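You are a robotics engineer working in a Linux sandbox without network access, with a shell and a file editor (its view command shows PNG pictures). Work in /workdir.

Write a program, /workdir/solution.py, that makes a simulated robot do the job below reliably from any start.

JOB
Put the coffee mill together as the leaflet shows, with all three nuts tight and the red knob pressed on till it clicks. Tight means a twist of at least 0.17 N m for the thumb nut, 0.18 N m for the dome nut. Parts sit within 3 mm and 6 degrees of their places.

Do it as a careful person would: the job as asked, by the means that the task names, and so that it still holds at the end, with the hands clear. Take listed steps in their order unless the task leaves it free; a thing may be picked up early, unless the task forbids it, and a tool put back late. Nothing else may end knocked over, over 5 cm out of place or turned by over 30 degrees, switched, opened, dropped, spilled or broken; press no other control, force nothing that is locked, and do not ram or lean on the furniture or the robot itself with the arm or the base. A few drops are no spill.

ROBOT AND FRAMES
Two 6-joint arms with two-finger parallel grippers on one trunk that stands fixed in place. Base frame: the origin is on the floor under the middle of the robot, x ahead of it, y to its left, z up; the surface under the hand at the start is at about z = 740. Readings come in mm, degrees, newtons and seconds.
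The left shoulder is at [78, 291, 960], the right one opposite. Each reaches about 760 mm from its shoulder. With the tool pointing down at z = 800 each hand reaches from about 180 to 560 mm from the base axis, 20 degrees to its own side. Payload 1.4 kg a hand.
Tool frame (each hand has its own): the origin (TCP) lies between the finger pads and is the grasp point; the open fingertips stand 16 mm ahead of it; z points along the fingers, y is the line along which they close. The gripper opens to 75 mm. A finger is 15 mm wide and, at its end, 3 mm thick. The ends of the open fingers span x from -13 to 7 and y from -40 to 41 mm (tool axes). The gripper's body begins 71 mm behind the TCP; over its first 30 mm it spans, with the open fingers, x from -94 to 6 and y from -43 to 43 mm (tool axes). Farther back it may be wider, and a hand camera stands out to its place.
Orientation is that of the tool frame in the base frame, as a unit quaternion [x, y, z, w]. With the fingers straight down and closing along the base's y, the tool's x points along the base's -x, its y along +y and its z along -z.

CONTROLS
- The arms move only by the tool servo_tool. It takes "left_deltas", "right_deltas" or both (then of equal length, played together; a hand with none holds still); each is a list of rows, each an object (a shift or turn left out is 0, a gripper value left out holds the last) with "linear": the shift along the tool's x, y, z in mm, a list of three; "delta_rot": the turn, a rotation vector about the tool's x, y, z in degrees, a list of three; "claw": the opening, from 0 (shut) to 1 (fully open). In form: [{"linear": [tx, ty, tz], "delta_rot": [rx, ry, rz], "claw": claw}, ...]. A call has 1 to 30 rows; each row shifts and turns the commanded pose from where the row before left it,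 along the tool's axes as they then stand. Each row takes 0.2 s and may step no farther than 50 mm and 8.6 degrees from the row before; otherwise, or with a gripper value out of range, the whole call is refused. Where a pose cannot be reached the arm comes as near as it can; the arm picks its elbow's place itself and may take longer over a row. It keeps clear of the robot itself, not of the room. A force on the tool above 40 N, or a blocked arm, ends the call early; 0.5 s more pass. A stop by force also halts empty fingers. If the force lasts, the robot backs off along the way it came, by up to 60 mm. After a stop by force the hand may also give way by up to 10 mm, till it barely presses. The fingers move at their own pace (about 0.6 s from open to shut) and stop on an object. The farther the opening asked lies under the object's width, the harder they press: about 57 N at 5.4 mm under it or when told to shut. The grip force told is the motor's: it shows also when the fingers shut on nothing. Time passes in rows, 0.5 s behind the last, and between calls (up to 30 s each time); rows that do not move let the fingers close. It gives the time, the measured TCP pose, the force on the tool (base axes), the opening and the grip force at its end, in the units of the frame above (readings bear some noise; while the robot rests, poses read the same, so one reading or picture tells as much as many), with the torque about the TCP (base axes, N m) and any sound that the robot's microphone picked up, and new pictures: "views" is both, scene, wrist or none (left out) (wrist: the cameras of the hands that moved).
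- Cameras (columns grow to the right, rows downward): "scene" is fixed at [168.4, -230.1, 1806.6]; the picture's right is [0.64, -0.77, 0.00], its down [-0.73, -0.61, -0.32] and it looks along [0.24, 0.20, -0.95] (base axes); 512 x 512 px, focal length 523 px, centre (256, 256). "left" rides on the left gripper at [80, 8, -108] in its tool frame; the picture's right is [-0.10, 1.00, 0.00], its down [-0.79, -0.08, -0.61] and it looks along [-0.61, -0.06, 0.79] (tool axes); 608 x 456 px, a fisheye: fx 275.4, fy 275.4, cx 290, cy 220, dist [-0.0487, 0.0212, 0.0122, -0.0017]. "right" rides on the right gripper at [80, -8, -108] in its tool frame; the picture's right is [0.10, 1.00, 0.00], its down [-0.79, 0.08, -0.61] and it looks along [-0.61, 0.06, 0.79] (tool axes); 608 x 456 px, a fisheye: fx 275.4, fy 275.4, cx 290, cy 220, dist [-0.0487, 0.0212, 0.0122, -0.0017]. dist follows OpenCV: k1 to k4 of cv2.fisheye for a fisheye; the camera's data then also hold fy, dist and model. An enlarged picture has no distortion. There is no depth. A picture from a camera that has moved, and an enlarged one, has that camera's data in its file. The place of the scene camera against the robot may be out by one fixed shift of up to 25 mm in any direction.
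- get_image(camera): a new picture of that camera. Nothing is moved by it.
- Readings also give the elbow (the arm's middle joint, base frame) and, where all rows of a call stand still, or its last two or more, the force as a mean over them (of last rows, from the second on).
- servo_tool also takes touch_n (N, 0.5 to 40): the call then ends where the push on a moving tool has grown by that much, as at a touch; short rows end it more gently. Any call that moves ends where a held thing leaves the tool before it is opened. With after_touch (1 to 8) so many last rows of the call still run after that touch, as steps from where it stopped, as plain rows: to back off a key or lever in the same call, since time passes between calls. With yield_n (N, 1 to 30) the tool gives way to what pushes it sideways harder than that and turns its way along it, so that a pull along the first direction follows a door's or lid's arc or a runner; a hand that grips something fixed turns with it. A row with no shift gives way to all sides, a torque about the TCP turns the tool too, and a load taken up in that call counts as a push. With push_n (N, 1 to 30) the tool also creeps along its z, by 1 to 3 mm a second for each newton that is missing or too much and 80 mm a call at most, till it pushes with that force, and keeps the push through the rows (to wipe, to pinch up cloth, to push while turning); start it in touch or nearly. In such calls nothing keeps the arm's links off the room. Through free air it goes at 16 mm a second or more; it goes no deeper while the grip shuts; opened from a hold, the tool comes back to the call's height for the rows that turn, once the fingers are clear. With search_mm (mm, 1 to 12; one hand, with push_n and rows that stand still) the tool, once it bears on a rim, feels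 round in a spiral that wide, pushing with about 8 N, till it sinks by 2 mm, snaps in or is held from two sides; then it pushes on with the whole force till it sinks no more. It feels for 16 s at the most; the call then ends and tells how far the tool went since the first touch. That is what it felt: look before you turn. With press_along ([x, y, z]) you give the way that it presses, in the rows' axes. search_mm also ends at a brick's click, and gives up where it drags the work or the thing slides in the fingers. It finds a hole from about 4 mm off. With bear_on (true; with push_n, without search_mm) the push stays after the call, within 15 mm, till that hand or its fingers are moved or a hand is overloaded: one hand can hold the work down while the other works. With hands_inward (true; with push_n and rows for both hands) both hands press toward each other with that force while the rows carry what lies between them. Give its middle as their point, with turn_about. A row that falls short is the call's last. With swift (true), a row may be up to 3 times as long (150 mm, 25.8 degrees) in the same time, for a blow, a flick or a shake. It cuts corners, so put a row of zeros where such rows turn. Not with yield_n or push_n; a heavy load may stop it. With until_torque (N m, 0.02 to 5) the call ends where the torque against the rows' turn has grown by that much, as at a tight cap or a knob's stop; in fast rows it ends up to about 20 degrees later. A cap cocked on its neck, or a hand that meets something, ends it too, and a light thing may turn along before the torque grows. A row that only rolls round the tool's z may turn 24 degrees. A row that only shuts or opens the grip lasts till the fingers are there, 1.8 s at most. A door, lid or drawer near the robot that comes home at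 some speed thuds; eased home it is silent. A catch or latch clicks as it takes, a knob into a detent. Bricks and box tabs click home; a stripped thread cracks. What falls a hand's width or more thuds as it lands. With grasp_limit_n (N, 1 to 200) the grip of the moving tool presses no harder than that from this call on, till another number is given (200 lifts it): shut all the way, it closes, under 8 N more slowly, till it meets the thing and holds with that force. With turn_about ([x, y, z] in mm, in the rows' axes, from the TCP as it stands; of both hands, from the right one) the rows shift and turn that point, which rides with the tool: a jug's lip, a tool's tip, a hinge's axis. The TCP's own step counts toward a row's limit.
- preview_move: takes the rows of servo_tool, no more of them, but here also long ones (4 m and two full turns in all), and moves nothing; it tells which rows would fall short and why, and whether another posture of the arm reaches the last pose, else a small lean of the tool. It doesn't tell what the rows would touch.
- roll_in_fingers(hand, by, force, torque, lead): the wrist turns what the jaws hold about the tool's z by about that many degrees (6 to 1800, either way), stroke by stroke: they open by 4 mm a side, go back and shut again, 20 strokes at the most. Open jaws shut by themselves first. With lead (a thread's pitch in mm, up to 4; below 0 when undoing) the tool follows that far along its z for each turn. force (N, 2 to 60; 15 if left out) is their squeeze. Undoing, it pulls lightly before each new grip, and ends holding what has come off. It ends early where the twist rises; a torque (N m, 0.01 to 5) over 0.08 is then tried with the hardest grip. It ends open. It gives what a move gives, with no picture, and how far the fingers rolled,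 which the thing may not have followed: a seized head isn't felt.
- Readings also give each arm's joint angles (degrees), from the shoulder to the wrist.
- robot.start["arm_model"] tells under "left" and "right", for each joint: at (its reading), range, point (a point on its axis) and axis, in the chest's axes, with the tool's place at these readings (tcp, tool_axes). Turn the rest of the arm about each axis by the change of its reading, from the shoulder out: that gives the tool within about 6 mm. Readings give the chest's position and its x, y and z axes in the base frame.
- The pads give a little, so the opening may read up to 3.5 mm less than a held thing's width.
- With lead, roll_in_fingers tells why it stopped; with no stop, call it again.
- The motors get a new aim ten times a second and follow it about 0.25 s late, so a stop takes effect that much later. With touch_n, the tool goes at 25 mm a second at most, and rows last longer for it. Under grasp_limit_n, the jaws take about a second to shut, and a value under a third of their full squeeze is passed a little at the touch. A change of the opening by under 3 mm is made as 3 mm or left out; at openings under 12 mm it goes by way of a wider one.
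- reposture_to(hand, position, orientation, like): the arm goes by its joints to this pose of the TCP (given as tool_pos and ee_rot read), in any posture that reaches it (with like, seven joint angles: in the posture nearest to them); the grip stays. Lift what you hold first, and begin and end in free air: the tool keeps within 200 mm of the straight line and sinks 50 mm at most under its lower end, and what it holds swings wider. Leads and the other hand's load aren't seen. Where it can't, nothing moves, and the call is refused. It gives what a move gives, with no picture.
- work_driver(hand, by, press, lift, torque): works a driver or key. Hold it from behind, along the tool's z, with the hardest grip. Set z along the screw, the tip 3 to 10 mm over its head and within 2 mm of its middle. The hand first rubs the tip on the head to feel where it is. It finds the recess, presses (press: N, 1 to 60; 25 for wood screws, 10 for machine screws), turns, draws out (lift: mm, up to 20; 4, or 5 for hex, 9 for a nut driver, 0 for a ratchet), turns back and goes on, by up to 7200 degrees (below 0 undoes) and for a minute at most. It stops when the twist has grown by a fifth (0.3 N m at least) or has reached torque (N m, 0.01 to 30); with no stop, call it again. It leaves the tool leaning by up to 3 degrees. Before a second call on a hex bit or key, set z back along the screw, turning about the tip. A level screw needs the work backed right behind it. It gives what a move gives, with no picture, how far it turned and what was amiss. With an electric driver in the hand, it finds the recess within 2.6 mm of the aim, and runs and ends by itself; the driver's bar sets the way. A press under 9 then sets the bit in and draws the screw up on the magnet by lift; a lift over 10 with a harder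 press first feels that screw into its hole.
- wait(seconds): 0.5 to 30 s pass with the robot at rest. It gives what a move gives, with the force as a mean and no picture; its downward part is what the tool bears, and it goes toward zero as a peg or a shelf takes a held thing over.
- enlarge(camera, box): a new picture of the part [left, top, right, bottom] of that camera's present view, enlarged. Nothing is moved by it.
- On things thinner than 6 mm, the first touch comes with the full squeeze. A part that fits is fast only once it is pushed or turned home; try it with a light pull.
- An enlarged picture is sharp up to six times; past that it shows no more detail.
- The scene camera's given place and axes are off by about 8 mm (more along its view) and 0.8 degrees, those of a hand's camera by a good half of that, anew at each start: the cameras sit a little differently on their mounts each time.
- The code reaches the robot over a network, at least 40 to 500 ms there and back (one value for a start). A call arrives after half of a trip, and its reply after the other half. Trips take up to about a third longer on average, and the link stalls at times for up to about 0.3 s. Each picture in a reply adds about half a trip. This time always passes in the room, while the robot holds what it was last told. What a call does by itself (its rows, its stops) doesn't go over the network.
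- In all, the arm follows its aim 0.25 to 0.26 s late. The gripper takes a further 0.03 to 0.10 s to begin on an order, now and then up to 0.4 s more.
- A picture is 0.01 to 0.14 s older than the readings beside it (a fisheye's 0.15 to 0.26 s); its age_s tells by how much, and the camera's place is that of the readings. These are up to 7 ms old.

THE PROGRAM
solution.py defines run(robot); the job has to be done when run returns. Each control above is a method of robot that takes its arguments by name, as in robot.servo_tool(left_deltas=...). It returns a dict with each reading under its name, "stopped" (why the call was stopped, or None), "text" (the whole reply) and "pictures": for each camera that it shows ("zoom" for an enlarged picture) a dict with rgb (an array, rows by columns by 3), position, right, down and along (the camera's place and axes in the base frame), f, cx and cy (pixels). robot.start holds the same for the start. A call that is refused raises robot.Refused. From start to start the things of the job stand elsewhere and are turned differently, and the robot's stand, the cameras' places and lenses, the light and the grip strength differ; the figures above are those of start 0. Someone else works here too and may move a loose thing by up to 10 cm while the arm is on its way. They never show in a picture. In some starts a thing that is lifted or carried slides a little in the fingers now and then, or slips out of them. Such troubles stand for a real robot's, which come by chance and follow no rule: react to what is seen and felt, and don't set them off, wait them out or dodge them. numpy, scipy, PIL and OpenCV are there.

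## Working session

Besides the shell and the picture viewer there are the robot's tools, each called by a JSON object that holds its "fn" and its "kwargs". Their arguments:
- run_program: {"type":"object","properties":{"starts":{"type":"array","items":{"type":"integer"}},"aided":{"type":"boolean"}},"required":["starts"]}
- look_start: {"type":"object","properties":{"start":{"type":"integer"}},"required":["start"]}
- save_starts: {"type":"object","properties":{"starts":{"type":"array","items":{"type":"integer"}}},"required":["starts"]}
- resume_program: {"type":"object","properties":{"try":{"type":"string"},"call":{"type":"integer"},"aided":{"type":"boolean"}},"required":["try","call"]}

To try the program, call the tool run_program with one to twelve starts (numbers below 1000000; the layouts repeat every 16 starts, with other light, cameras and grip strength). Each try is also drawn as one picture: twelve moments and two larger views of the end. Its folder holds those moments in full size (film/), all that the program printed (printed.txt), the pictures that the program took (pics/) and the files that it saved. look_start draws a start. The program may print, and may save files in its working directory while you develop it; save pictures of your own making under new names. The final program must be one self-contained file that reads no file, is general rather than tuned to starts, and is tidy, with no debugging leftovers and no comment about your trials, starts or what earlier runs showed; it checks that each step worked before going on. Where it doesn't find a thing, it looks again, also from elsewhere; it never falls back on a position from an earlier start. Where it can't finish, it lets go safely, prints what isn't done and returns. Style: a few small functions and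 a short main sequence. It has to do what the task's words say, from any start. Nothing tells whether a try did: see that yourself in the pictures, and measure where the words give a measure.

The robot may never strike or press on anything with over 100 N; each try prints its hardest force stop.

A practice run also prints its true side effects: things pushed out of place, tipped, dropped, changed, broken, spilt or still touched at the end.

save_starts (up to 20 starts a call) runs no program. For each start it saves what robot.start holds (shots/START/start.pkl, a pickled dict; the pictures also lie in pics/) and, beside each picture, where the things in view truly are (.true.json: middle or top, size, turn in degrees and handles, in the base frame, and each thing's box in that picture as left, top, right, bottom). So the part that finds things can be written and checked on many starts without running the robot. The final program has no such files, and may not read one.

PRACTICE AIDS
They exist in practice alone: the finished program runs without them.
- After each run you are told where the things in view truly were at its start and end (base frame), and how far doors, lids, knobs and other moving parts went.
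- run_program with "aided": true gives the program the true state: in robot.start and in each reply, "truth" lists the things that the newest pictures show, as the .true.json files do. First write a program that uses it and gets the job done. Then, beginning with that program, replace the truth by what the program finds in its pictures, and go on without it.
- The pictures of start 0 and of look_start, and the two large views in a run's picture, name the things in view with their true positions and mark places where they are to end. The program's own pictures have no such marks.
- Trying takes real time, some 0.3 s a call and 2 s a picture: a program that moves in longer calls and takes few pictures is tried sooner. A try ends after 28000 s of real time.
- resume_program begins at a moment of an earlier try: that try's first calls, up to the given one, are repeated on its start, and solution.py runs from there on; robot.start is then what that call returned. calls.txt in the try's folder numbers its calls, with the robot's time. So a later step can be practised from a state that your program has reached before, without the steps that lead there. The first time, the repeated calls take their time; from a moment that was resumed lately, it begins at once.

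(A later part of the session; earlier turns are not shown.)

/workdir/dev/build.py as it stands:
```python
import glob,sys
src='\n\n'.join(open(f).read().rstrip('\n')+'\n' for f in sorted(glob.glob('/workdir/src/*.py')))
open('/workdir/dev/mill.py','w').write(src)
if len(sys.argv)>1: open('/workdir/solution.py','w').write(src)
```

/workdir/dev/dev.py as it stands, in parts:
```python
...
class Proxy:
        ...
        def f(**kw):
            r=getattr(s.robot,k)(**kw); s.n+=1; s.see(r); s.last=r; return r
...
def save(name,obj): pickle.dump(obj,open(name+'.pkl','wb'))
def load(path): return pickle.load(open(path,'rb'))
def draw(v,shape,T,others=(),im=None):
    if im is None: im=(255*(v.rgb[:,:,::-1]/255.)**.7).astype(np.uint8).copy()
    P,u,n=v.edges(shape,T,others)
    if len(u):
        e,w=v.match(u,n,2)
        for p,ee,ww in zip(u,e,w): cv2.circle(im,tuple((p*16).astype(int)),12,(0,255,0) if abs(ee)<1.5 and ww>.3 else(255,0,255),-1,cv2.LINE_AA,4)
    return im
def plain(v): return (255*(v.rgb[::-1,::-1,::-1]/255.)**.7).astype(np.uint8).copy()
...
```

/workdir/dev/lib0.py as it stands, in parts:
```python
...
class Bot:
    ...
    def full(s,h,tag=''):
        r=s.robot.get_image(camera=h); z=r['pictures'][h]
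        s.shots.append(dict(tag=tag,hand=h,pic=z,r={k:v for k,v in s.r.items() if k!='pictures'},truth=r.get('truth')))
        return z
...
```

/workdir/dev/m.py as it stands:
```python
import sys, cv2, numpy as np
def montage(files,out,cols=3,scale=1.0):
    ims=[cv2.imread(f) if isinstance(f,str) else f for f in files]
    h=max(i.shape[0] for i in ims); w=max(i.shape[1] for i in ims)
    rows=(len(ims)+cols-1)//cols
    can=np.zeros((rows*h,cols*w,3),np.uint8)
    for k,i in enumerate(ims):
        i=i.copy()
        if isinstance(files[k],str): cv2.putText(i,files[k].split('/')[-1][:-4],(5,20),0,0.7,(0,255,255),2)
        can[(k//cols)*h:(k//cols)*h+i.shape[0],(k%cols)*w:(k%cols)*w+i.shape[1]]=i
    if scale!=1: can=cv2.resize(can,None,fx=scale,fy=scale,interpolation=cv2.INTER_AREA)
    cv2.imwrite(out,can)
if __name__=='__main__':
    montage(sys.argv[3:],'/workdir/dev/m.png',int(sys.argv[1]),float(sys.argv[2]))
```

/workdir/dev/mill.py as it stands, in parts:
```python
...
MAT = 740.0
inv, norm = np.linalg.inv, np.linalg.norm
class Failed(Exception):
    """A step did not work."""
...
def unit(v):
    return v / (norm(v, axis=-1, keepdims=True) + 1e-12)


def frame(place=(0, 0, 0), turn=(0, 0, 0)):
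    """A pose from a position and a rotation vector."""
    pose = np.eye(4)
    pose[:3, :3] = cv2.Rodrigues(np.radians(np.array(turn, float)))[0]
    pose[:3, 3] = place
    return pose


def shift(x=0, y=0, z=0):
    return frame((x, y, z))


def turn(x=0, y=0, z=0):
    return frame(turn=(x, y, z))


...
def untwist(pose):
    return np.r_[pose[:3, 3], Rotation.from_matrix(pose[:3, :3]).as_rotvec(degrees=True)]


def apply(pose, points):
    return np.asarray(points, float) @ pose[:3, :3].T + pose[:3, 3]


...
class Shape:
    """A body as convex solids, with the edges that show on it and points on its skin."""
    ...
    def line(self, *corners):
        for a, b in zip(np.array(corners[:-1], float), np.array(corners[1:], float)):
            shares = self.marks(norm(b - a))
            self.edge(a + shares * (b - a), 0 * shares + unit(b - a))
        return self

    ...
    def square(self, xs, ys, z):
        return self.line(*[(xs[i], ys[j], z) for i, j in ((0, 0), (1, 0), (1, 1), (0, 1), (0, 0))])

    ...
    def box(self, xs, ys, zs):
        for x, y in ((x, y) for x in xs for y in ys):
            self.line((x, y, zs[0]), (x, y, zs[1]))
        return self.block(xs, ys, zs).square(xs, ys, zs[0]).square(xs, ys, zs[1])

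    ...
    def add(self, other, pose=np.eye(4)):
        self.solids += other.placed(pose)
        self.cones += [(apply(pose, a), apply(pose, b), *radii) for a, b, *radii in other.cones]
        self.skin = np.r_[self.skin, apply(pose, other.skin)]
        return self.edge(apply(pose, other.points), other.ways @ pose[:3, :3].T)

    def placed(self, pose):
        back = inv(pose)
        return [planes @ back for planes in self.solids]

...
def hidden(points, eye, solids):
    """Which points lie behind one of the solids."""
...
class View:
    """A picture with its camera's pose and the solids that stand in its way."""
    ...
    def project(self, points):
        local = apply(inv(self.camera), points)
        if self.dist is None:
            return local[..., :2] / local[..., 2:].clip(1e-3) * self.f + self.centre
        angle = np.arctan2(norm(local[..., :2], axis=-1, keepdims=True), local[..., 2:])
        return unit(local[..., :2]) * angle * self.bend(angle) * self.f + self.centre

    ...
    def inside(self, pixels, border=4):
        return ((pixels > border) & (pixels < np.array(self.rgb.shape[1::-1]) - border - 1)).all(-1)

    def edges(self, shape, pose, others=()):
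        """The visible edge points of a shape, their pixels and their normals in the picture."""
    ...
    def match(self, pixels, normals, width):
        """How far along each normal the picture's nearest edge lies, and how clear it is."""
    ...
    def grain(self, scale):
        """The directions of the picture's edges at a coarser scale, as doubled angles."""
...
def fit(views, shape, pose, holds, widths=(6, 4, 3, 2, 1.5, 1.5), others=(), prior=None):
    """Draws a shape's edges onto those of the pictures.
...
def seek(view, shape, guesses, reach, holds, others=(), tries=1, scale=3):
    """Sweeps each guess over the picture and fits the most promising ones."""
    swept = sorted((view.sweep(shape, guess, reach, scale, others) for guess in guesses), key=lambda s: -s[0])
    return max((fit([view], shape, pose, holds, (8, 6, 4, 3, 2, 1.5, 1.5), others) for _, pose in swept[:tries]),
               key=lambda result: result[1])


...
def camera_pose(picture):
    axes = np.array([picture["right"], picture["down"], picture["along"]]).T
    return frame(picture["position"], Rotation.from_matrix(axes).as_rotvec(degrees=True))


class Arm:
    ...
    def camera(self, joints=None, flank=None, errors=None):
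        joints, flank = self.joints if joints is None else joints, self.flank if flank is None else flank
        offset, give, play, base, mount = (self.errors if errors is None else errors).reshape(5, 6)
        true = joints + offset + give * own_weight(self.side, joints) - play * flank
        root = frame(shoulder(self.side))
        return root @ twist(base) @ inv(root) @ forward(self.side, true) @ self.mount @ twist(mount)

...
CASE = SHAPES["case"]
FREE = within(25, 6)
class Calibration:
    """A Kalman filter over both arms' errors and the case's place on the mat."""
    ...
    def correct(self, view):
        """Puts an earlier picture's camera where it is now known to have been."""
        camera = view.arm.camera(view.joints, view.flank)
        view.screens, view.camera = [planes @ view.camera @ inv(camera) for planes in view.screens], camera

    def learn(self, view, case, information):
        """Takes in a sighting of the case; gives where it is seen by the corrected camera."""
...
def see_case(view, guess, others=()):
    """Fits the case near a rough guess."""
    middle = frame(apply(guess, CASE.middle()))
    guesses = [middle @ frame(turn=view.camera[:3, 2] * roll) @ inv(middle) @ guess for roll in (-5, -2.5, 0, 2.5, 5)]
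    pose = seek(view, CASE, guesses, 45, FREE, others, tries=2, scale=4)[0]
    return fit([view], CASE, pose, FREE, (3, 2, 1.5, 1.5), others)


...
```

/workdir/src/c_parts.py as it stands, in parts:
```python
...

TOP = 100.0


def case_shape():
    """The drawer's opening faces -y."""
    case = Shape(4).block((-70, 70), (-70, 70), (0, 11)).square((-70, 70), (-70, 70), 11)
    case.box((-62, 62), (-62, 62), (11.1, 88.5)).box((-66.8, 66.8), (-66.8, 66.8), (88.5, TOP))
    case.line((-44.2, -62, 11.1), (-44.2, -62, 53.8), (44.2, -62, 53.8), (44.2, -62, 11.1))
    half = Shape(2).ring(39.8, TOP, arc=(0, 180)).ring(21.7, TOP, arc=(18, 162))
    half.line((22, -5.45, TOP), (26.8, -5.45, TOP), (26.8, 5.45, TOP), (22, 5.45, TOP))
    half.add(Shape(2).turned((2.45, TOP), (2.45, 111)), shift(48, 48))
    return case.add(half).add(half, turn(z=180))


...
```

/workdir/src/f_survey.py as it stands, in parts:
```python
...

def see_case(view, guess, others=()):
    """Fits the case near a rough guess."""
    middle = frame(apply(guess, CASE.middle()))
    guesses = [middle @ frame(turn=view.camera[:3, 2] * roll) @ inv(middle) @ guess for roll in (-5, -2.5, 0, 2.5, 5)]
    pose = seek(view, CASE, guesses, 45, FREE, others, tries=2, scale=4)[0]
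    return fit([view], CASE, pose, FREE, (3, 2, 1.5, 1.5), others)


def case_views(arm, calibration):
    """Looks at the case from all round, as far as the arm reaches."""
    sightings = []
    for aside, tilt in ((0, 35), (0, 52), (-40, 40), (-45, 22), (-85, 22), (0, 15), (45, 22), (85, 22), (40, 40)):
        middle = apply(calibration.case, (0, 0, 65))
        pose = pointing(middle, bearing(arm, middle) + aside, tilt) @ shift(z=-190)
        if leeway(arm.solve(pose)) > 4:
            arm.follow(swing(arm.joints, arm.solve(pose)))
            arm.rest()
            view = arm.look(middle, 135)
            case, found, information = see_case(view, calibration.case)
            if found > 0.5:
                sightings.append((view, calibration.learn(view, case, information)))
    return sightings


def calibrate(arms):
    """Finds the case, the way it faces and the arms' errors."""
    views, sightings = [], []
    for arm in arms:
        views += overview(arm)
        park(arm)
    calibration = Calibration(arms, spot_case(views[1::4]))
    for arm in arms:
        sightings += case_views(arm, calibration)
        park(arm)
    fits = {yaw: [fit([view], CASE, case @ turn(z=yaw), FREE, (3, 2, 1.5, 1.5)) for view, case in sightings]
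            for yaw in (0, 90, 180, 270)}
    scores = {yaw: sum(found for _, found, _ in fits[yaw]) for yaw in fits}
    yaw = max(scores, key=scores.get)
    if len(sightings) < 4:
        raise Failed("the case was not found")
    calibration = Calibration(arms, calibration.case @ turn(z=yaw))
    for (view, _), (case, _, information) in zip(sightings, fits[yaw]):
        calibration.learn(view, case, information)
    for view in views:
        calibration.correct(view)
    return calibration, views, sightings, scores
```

```bash
cd /workdir/dev; cat > t.py <<'E'
from dev import *
from m import montage
c,views,S=load('../runs/013_start0/cal.pkl'); ims=[]
for v,case in S:
    c.correct(v); T,q,H=see_case(v,c.case); print(v.arm.side,v.joints,v.flank,round(q,2),untwist(inv(c.case)@T),round(v.f)); ims.append(draw(v,CASE,T))
montage(ims,'m.png',4,.7)
E
python t.py
```

```text
left [-32.39   5.55 108.85  31.33  -1.29  -0.18] [-0.75  0.9   1.   -1.   -0.64 -0.11] 0.84 [-4.33 -3.83 -2.94 -0.67  0.77 -0.05] 518
left [-33.36  -8.23 138.48   0.48   0.61  -2.55] [ 0.17 -1.    1.   -1.   -0.75 -1.  ] 0.86 [-3.47 -1.7  -0.26 -0.41  0.56  0.26] 517
left [-15.12  21.29  89.26  48.92 -32.07 -54.6 ] [ 1.  1. -1.  1. -1. -1.] 0.67 [ 1.2  -0.04  0.67 -0.    0.02 -0.29] 512
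left [-25.11  40.58  46.21  81.65 -15.39 -54.11] [-0.87 -0.28  1.    1.    1.    1.  ] 0.91 [-11.02  -0.15  -5.25   0.11   1.36  -0.47] 521
left [-43.12  42.88  42.53  82.85  19.23  50.01] [-0.79  1.   -1.    1.    0.93  0.47] 0.9 [ 0.99 -1.66 -4.   -0.21 -0.   -0.43] 511
left [-53.18  21.07  90.01  48.02  34.91  50.93] [-0.74 -1.    1.   -1.    1.   -1.  ] 0.9 [ 0.45  0.1  -1.03  0.08  0.11 -0.06] 513
right [ 35.57  11.51 101.62  33.01   1.15  -0.38] [ 0.32  0.76  1.   -1.    0.04 -0.54] 0.87 [-0.65 -0.64  0.24 -0.08  0.09 -0.09] 522
right [ 36.55  -4.31 136.4   -2.58  -0.79  -0.63] [ 0.63 -0.8   1.   -1.   -1.   -1.  ] 0.87 [ 0.46 -0.09 -0.6  -0.   -0.01 -0.08] 516
right [ 54.62  23.44  87.1   46.82 -33.34 -51.41] [ 0.59  1.   -0.87  1.   -1.   -1.  ] 0.9 [ 0.21  0.2   0.24  0.06 -0.15 -0.05] 510
right [ 44.63  47.92  34.19  84.48 -18.07 -51.15] [-0.76  0.27 -1.    1.    0.5  -0.17] 0.92 [-0.03 -0.49  0.27 -0.16  0.09 -0.  ] 515
right [28.83 47.3  38.69 81.85 16.17 50.21] [-0.99 -1.    1.   -1.    1.    1.  ] 0.9 [ 0.5  -0.4  -0.02  0.03 -0.14 -0.13] 505
right [18.86 23.48 87.9  46.39 31.94 50.6 ] [-0.83  1.   -1.   -0.92  1.    1.  ] 0.91 [ 0.06  0.87 -0.37  0.04  0.05  0.07] 510
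```

View /workdir/dev/m.png

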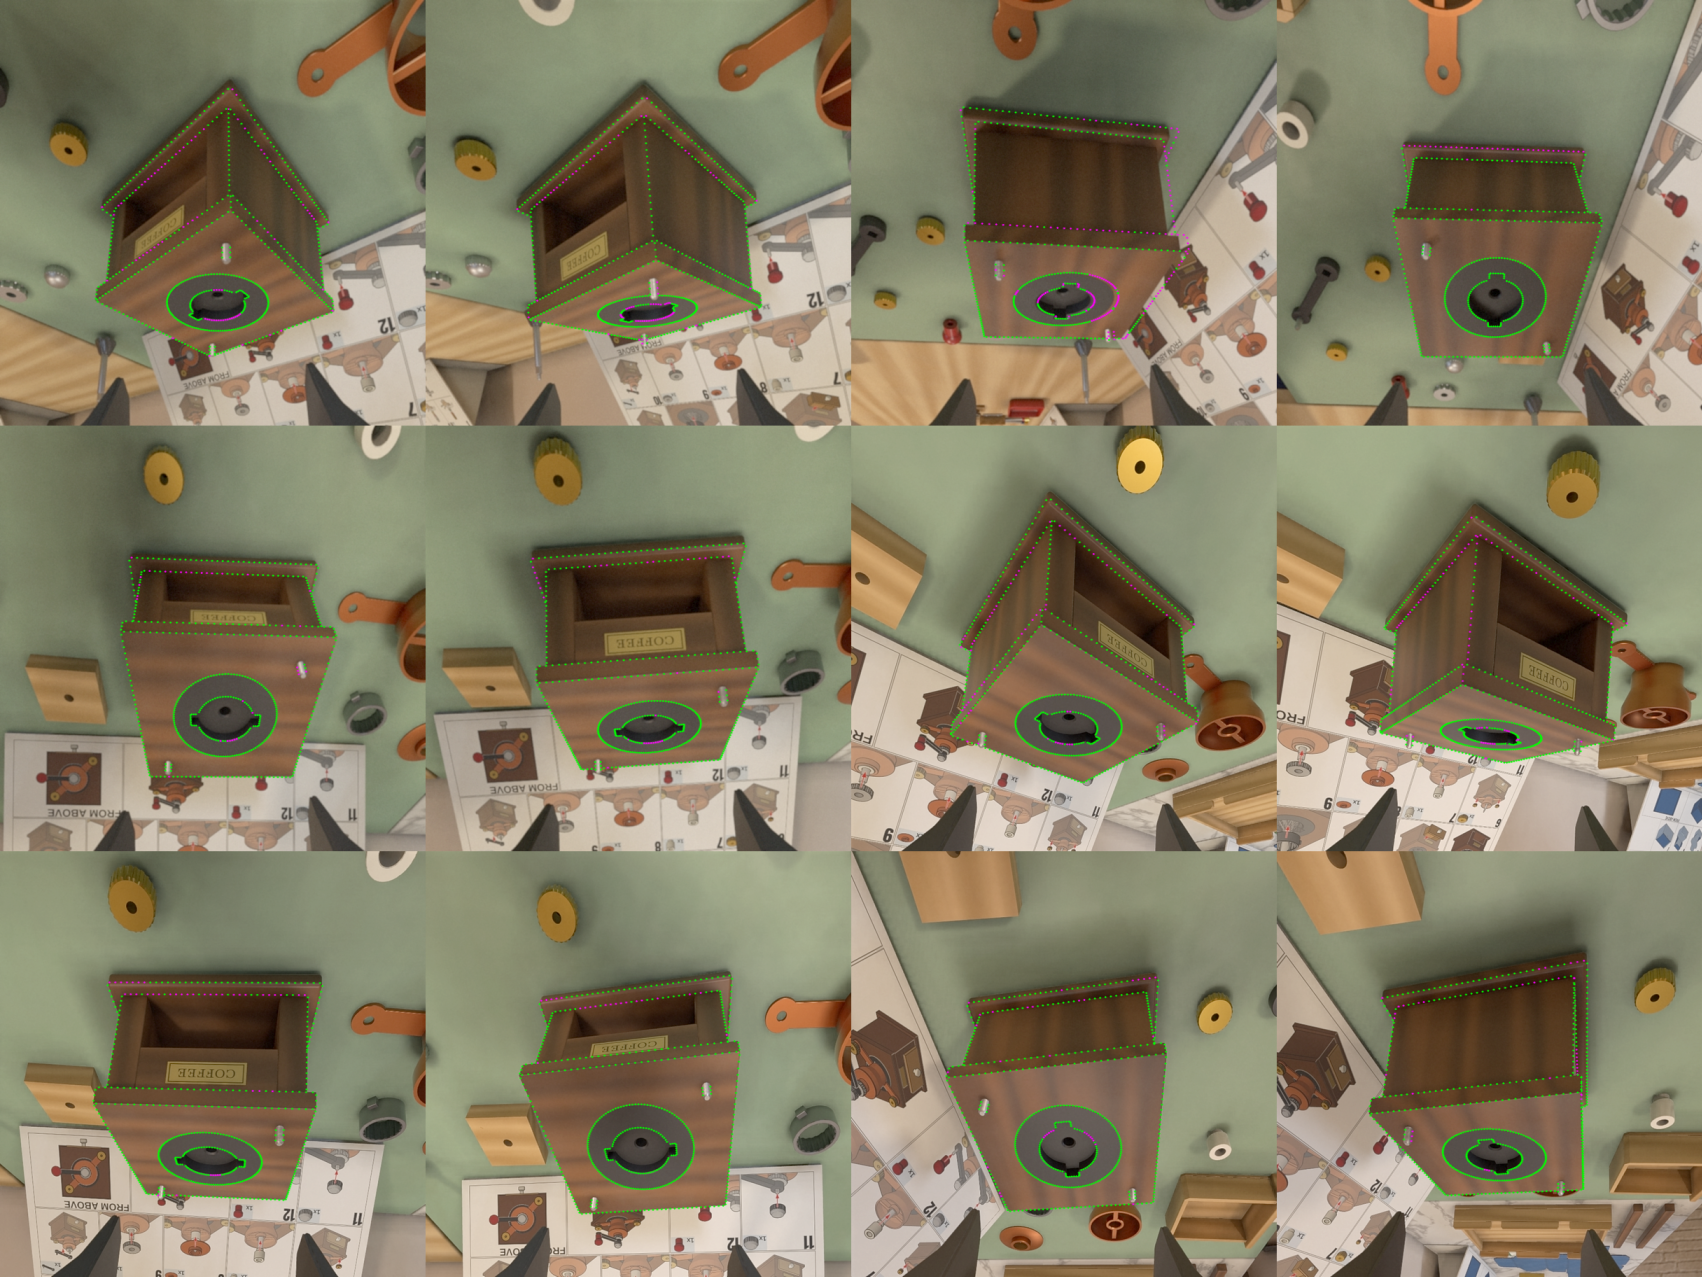

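```bash
cd /workdir/dev; cat > rect.py <<'E'
from dev import *
def rectify(v,T,xs,ys,k=6):
    """picture of the plane z=0 of T"""
    X,Y=np.meshgrid(np.arange(xs[0],xs[1],1/k),np.arange(ys[1],ys[0],-1/k))
    u=v.project(apply(T,np.dstack([X,Y,0*X]))).astype(np.float32)
    im=cv2.remap((255*(v.rgb[:,:,::-1]/255.)**.7).astype(np.uint8),u,None,cv2.INTER_CUBIC)
    for x in range(int(np.ceil(xs[0]/10))*10,int(xs[1]),10):
        cv2.putText(im,str(x),(int((x-xs[0])*k)-5,10),0,.35,(0,255,255))
        for y in range(int(np.ceil(ys[0]/10))*10,int(ys[1]),10): cv2.circle(im,(int((x-xs[0])*k),int((ys[1]-y)*k)),1,(0,255,255),-1)
    for y in range(int(np.ceil(ys[0]/10))*10,int(ys[1]),10): cv2.putText(im,str(y),(0,int((ys[1]-y)*k)+4),0,.35,(0,255,255))
    return im
E
cat > t.py <<'E'
from rect import *
from m import montage
c,views,S=load('../runs/013_start0/cal.pkl'); ims=[]
for i in (8,):
    v,case=S[i]; c.correct(v); T,q,H=see_case(v,c.case@turn(z=180)); ims.append(rectify(v,T@frame((0,-62,0),(90,0,0)),(-70,70),(0,100),5))
v,case=S[9]; c.correct(v); T,q,H=see_case(v,c.case@turn(z=180)); ims.append(rectify(v,T@shift(z=89),(-35,35),(-25,25),10))
montage(ims,'m.png',2,1)
E
python t.py
```

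```text
(no output)
```

View /workdir/dev/m.png

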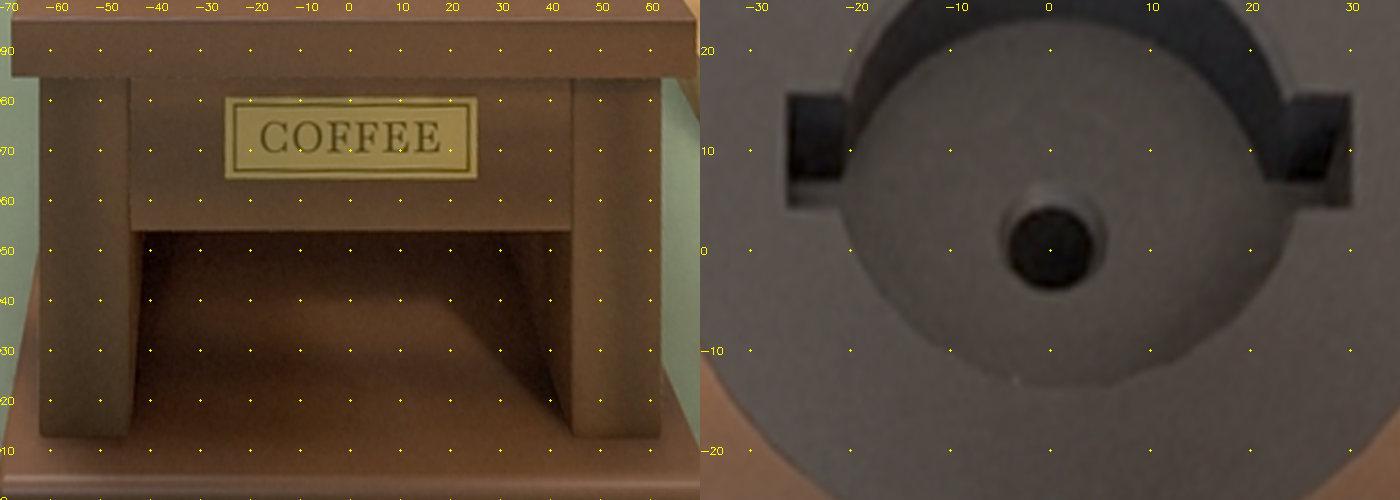

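```bash
cd /workdir/src; python - <<'E'
s=open('c_parts.py').read()
s=s.replace('''TOP = 100.0

''','''TOP = 100.0
FRONT = Shape(3).line((-44.2, -62, 12), (-44.2, -62, 54), (44.2, -62, 54), (44.2, -62, 12))
FRONT.add(Shape(3).square((-25, 25), (64.4, 80.7), 0), frame((0, -62.1, 0), (90, 0, 0)))

''')
s=s.replace('''    case.box((-62, 62), (-62, 62), (11.1, 88.5)).box((-66.8, 66.8), (-66.8, 66.8), (88.5, TOP))
    case.line((-44.2, -62, 11.1), (-44.2, -62, 53.8), (44.2, -62, 53.8), (44.2, -62, 11.1))
''','''    case.box((-62, 62), (-62, 62), (12, 88.5)).box((-66.8, 66.8), (-66.8, 66.8), (88.5, TOP)).add(FRONT)
''')
open('c_parts.py','w').write(s)
s=open('f_survey.py').read()
a=s.index('def see_case'); b=s.index('def case_views')
s=s[:a]+'''def see_case(view, guess, others=()):
    """Fits the case near a rough guess."""
    middle = frame(apply(guess, CASE.middle()))
    sight = unit(middle[:3, 3] - view.camera[:3, 3])
    guesses = [middle @ frame(sight * depth, sight * roll) @ inv(middle) @ guess
               for roll in (-5, -2.5, 0, 2.5, 5) for depth in (-14, 0, 14)]
    pose = seek(view, CASE, guesses, 45, FREE, others, tries=4, scale=4)[0]
    return fit([view], CASE, pose, FREE, (6, 4, 3, 2, 1.5, 1.5), others)


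def facing(sightings):
    """By how many quarter turns the case was taken wrongly, judged by its studs, slots and front."""
    def score(view, case):
        _, pixels, normals = view.edges(FRONT, case, CASE.placed(case))
        miss, clear = view.match(pixels, normals, 2) if len(pixels) else np.zeros((2, 0))
        return fit([view], CASE, case, FREE, (2, 1.5))[1] + (clear * (abs(miss) < 2) - 0.45).sum() / len(FRONT.points)

    return max((0, 90, 180, 270), key=lambda yaw: sum(score(view, case @ turn(z=yaw)) for view, case in sightings))


'''+s[b:]
a=s.index('    fits = {yaw')
s=s[:a]+'''    if len(sightings) < 4:
        raise Failed("the case was not found")
    right_way = turn(z=facing(sightings))
    fits = [(view, *see_case(view, case @ right_way)) for view, case in sightings]
    calibration = Calibration(arms, calibration.case @ right_way)
    for view, case, found, information in fits:
        if found > 0.88 * np.median([found for _, _, found, _ in fits]):
            calibration.learn(view, case, information)
    for view in views:
        calibration.correct(view)
    return calibration, views, sightings
'''
open('f_survey.py','w').write(s)
E
cd ../dev; cat > t.py <<'E'
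from dev import *
from m import montage
for s in (0,12,14):
    c,views,S=load(f'../runs/013_start{s}/cal.pkl'); t=time.time()
    rw=turn(z=facing(S)); fits=[(v,*see_case(v,T@rw)) for v,T in S]; print([round(f[2],2) for f in fits],time.time()-t)
    c=Calibration(c.arms,c.case@rw)
    for v,T,q,H in fits: c.learn(v,T,H)
    for v in views+[v for v,_ in S]: c.correct(v)
    print(c.state[60:],np.array([untwist(inv(c.case)@fit([v],CASE,c.case,FREE)[0]) for v,_ in S]).std(0))
    print(np.array([untwist(inv(c.case)@fit([v],CASE,c.case,FREE,(3,2,1.5))[0]) for v in views[1::4]+views[2::4]]))
    save(f'cal{s}',(c,views,S))
    if s==14: montage([draw(v,CASE,c.case)[::-1,::-1] for v in views],'m.png',4,.8)
E
python t.py
```

```text
[np.float64(0.83), np.float64(0.86), np.float64(0.89), np.float64(0.9), np.float64(0.89), np.float64(0.91), np.float64(0.88), np.float64(0.89), np.float64(0.92), np.float64(0.89), np.float64(0.89), np.float64(0.91)] 4.3015851974487305
[486.5   13.82 -85.99] [0.34 0.33 0.29 0.09 0.06 0.08]
[[-1.66 -2.29  0.1  -0.93  0.6  -0.1 ]
 [ 0.73 -1.56 -0.32 -0.5  -0.19 -0.17]
 [-1.61  2.71 -0.3   0.27  0.28  0.01]
 [-1.81  1.2  -2.2  -0.32  0.07 -0.3 ]]
[np.float64(0.86), np.float64(0.85), np.float64(0.88), np.float64(0.88), np.float64(0.87), np.float64(0.88), np.float64(0.85), np.float64(0.85), np.float64(0.87), np.float64(0.88), np.float64(0.88), np.float64(0.88), np.float64(0.87)] 4.326577186584473
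[ 479.48  -25.49 -259.57] [0.44 0.63 0.54 0.2  0.12 0.11]
[[-0.34  2.82 -1.52  0.52 -0.12 -0.06]
 [-0.83  0.65 -2.83  0.23  0.42 -0.03]
 [ 0.39 -1.6  -1.97 -0.01 -0.29  0.27]
 [ 0.46 -1.69 -1.17  0.06 -0.24  0.47]]
[np.float64(0.88), np.float64(0.87), np.float64(0.91), np.float64(0.89), np.float64(0.9), np.float64(0.9), np.float64(0.9), np.float64(0.88), np.float64(0.89), np.float64(0.86), np.float64(0.91), np.float64(0.89), np.float64(0.89), np.float64(0.87)] 4.514035701751709
[ 382.02   31.14 -199.38] [0.44 0.32 0.36 0.11 0.16 0.1 ]
[[ 1.91 -1.45 -1.29 -0.2  -0.64 -0.29]
 [ 0.32  0.05 -0.49 -0.1   0.   -0.02]
 [-0.67 -0.81  0.47 -0.24  0.06  0.19]
 [ 0.24  0.72 -1.89  0.53 -0.4  -0.01]]
```

View /workdir/dev/m.png

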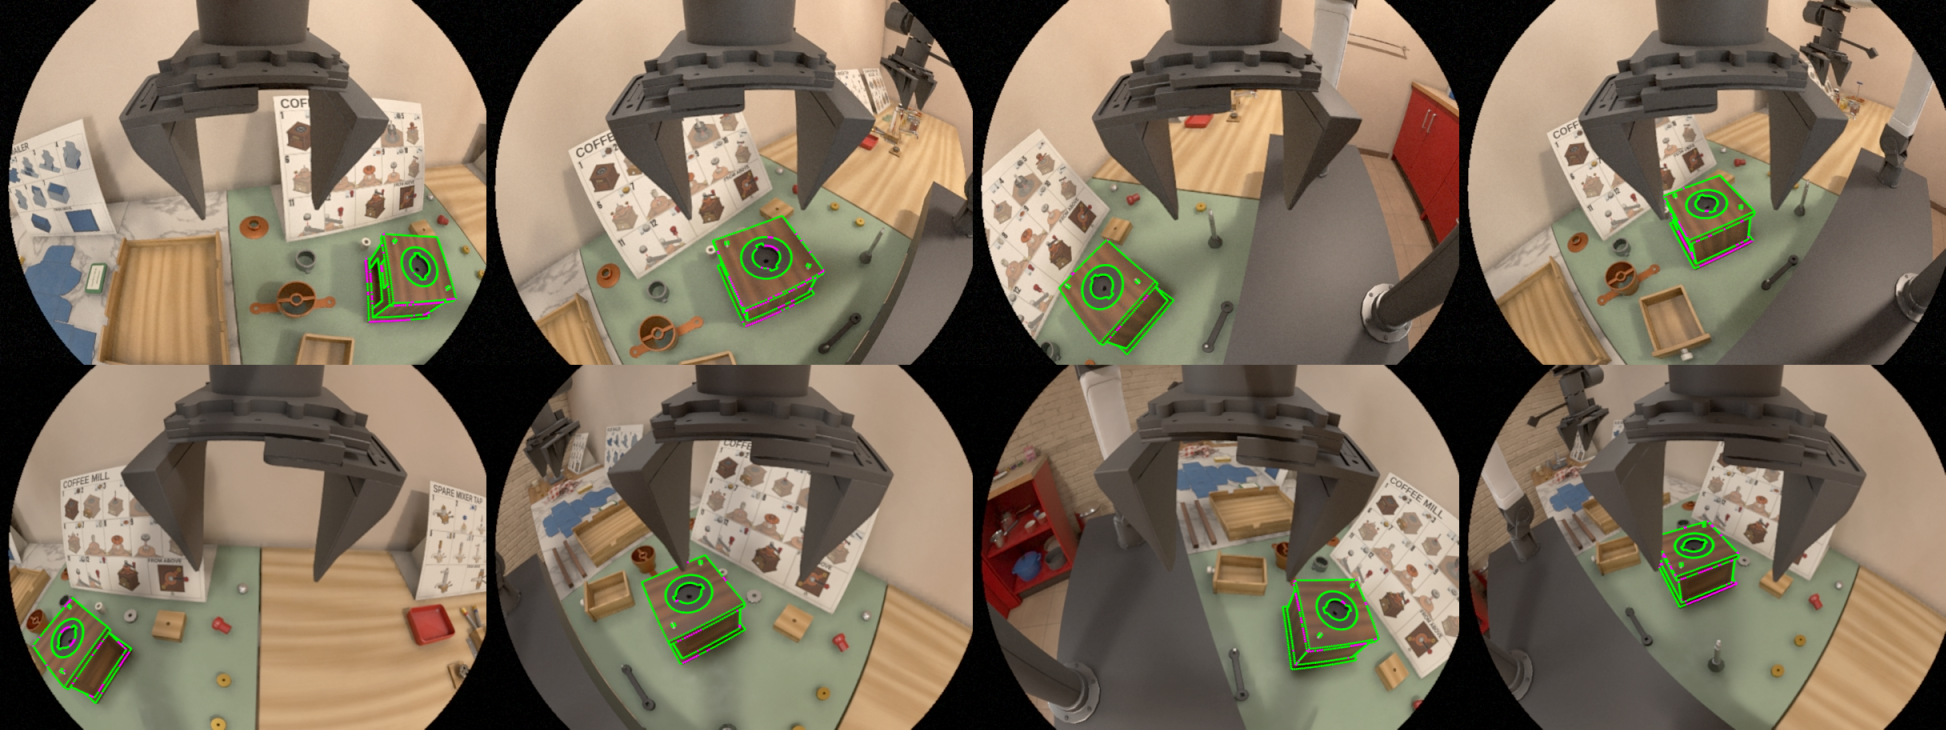

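```bash
cd /workdir/dev; cat > t.py <<'E'
from dev import *
from m import montage
CELL=2.5
GRID=np.dstack([*np.meshgrid(np.arange(120,800,CELL),np.arange(-560,560,CELL),indexing='ij')]); GRID=np.dstack([GRID,0*GRID[...,0]+MAT+3])
def tint(im): return im[...,1:2]-im[...,::2]
def mat_tint(views,case):
    around=apply(case,[(r*np.cos(a),r*np.sin(a),0) for r in(110,130,150,170) for a in np.radians(range(0,360,4))]); T=[]
    for v in views:
        u=v.project(around); k=v.inside(u)&~hidden(around,v.camera[:3,3],CASE.placed(case)+v.screens); T.append(tint(v.image[u[k,1].astype(int),u[k,0].astype(int)]))
    T=np.vstack(T); c=(norm(T[:,None]-T[::5],axis=2)<.04).sum(0); return np.median(T[norm(T-T[::5][c.argmax()],axis=1)<.06],0)
def bare(v,ref):
    t=tint(v.image); gx,gy=cv2.Sobel(v.image,-1,1,0)/8,cv2.Sobel(v.image,-1,0,1)/8
    m=(norm(t-ref,axis=2)<.075)&(np.sqrt((gx*gx+gy*gy).mean(2))<.03)
    return cv2.morphologyEx(m.astype(np.uint8),cv2.MORPH_OPEN,cv2.getStructuringElement(cv2.MORPH_ELLIPSE,(5,5) if v.dist is not None else(11,11)))
ims=[];ms=[]
for s in (0,12,14):
    c,views,S=load(f'cal{s}.pkl'); free=np.zeros(GRID.shape[:2]); t=time.time()
    for arm in c.arms:
        vs=[v for v in views+[v for v,_ in S] if v.arm is arm]; ref=mat_tint(vs,c.case); print(ref)
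        for v in vs:
            m=bare(v,ref); free+=cv2.remap(m,v.project(GRID).astype(np.float32),None,cv2.INTER_NEAREST)
            if v in views[1::4]: im=plain(v); im[m[::-1,::-1]>0]//=3; ms.append(im)
    print(time.time()-t); ims.append(cv2.resize(np.dstack([(np.minimum(free,3)*60+(free>0)*70).astype(np.uint8)[::-1,::-1]]*3),None,fx=1.35,fy=1.35))
montage(ims+ms[::2]+ms[1::2],'m.png',3,1)
E
python t.py
```

```text
[0.06 0.25]
[0.04 0.24]
0.6811416149139404
[0.05 0.26]
[0.07 0.24]
0.6184792518615723
[0.04 0.25]
[0.06 0.23]
0.6376278400421143
```

View /workdir/dev/m.png

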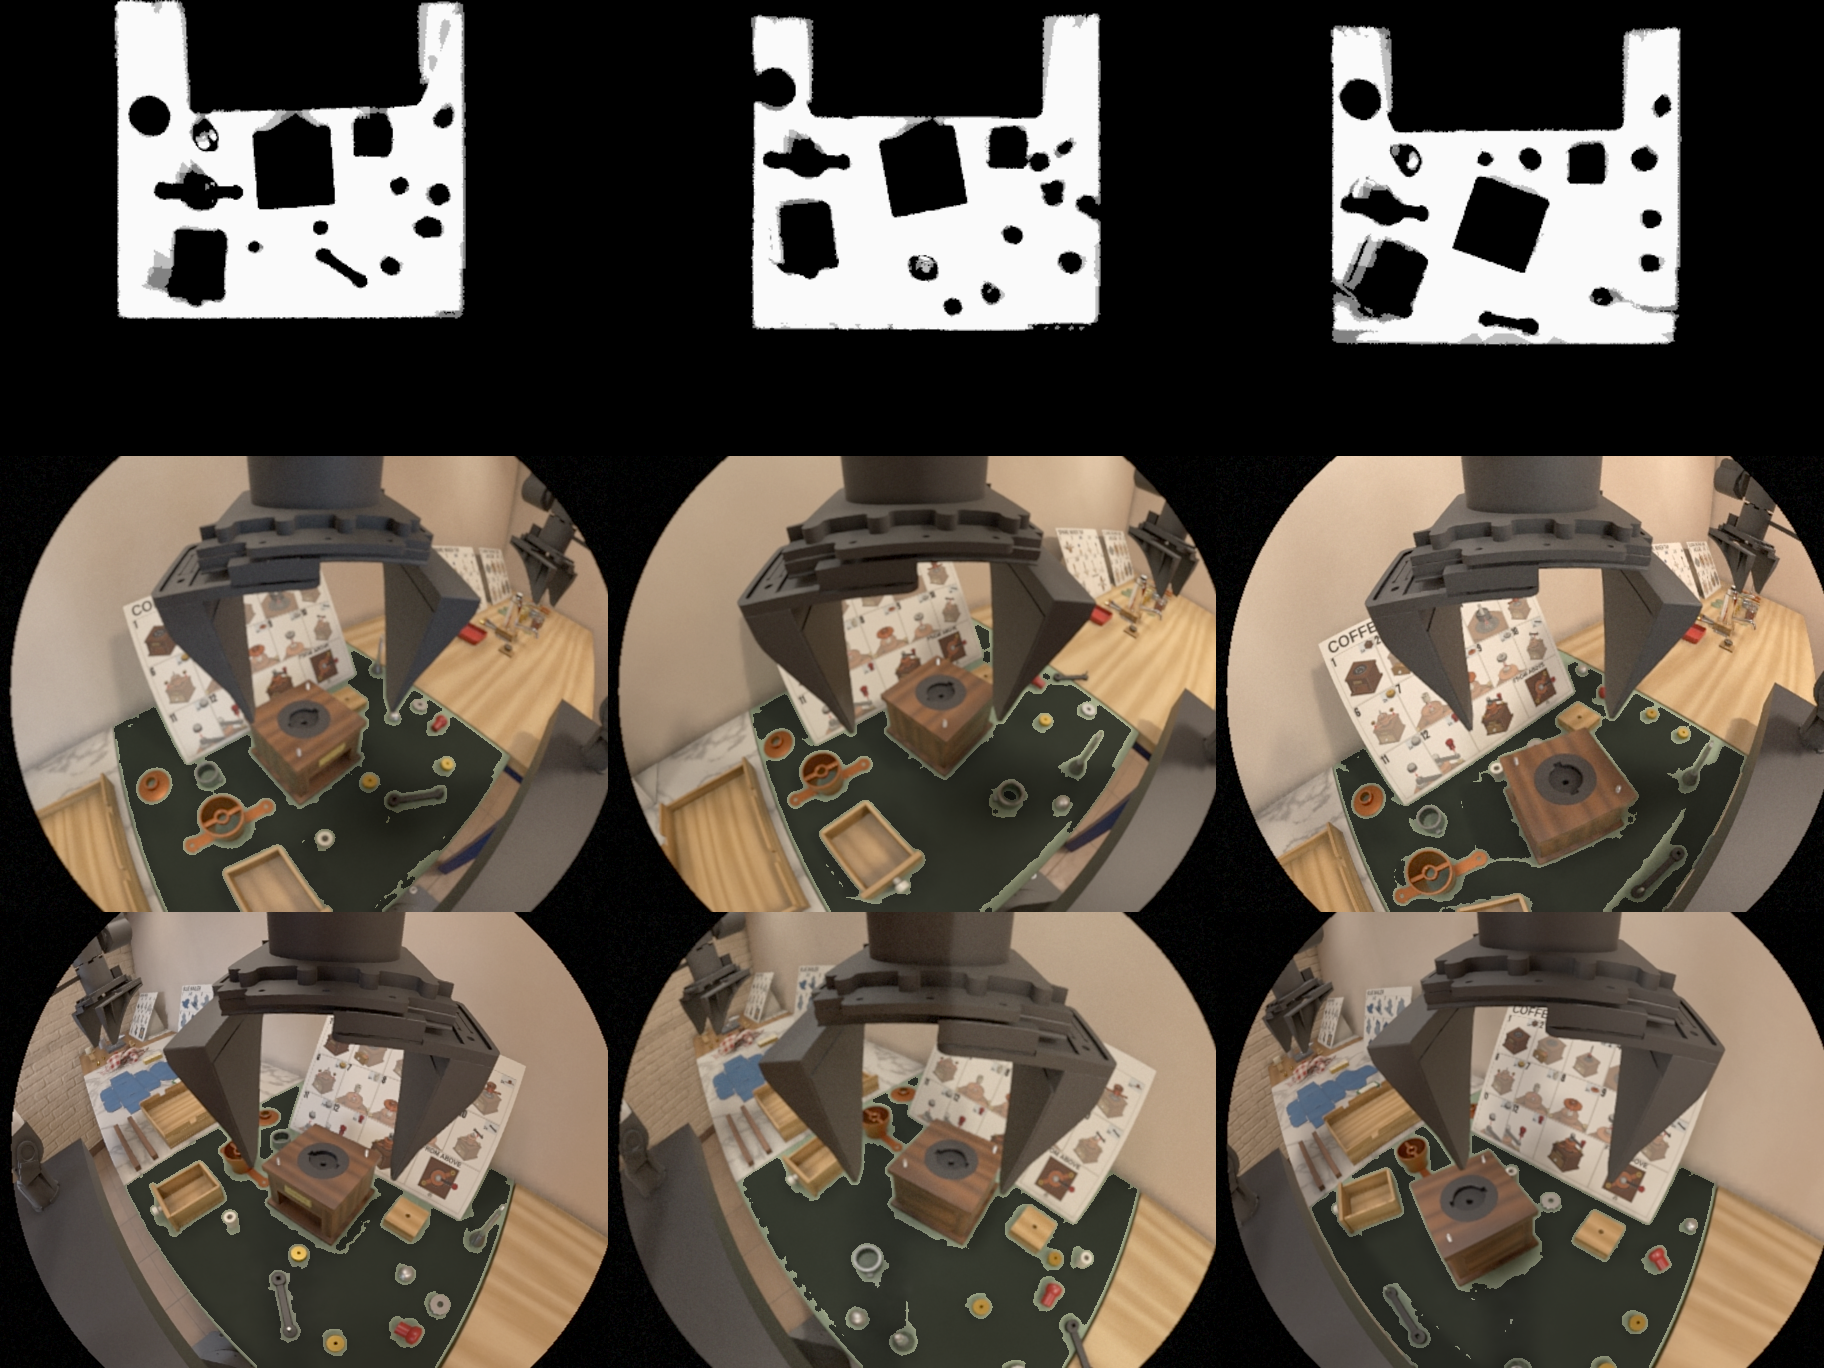

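```bash
cd /workdir/dev; cat > t.py <<'E'
from dev import *
for s in (0,12,14):
    c,views,S=load(f'cal{s}.pkl'); best=[]
    for x in range(100,200,3):
        for z in range(780,960,4):
            P=np.c_[np.full(40,x),np.linspace(-250,250,40),np.full(40,z)]; sc=0
            for v in (views[2],views[3],views[6],views[7]):
                u=v.project(P); k=v.inside(u)&(norm(u-v.centre,axis=1)<270); d=unit(v.project(P+[0,1,0])-u)[k]; g=v.grain(1)[u[k,1].astype(int),u[k,0].astype(int)]
                sc+=(g[:,0]*(d[:,1]**2-d[:,0]**2)-g[:,1]*2*d[:,0]*d[:,1]).sum()
            best.append((round(sc),x,z))
    print(s,sorted(best)[-6:])
E
python t.py
```

```text
0 [(119, 199, 780), (120, 196, 808), (120, 199, 796), (123, 199, 784), (124, 199, 788), (124, 199, 792)]
12 [(131, 178, 804), (131, 181, 784), (132, 178, 792), (133, 178, 796), (133, 178, 800), (133, 181, 780)]
14 [(100, 172, 836), (100, 175, 796), (100, 178, 780), (102, 175, 808), (104, 175, 804), (105, 175, 800)]
```

```bash
cd /workdir/dev; cat > t.py <<'E'
from dev import *
from m import montage
c,views,S=load(f'cal0.pkl'); ims=[]
sc=load('../shots/0/start.pkl')['pictures']['scene']; V=[views[2],views[3],views[7],View(sc,shift(5)@camera_pose(sc))]
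for v in V:
    im=(255*(v.rgb[:,:,::-1]/255.)**.6).astype(np.uint8).copy()
    for (x,z),col in (((150,860),(0,255,0)),((150,920),(255,0,0)),((190,920),(0,0,255)),((120,900),(0,255,255))):
        for p in v.project(np.c_[np.full(40,x),np.linspace(-450,450,40),np.full(40,z)]): cv2.circle(im,tuple(p.astype(int).tolist()),1,col,-1)
    ims.append(im)
montage(ims,'m.png',4,.8)
E
python t.py
```

```text
(no output)
```

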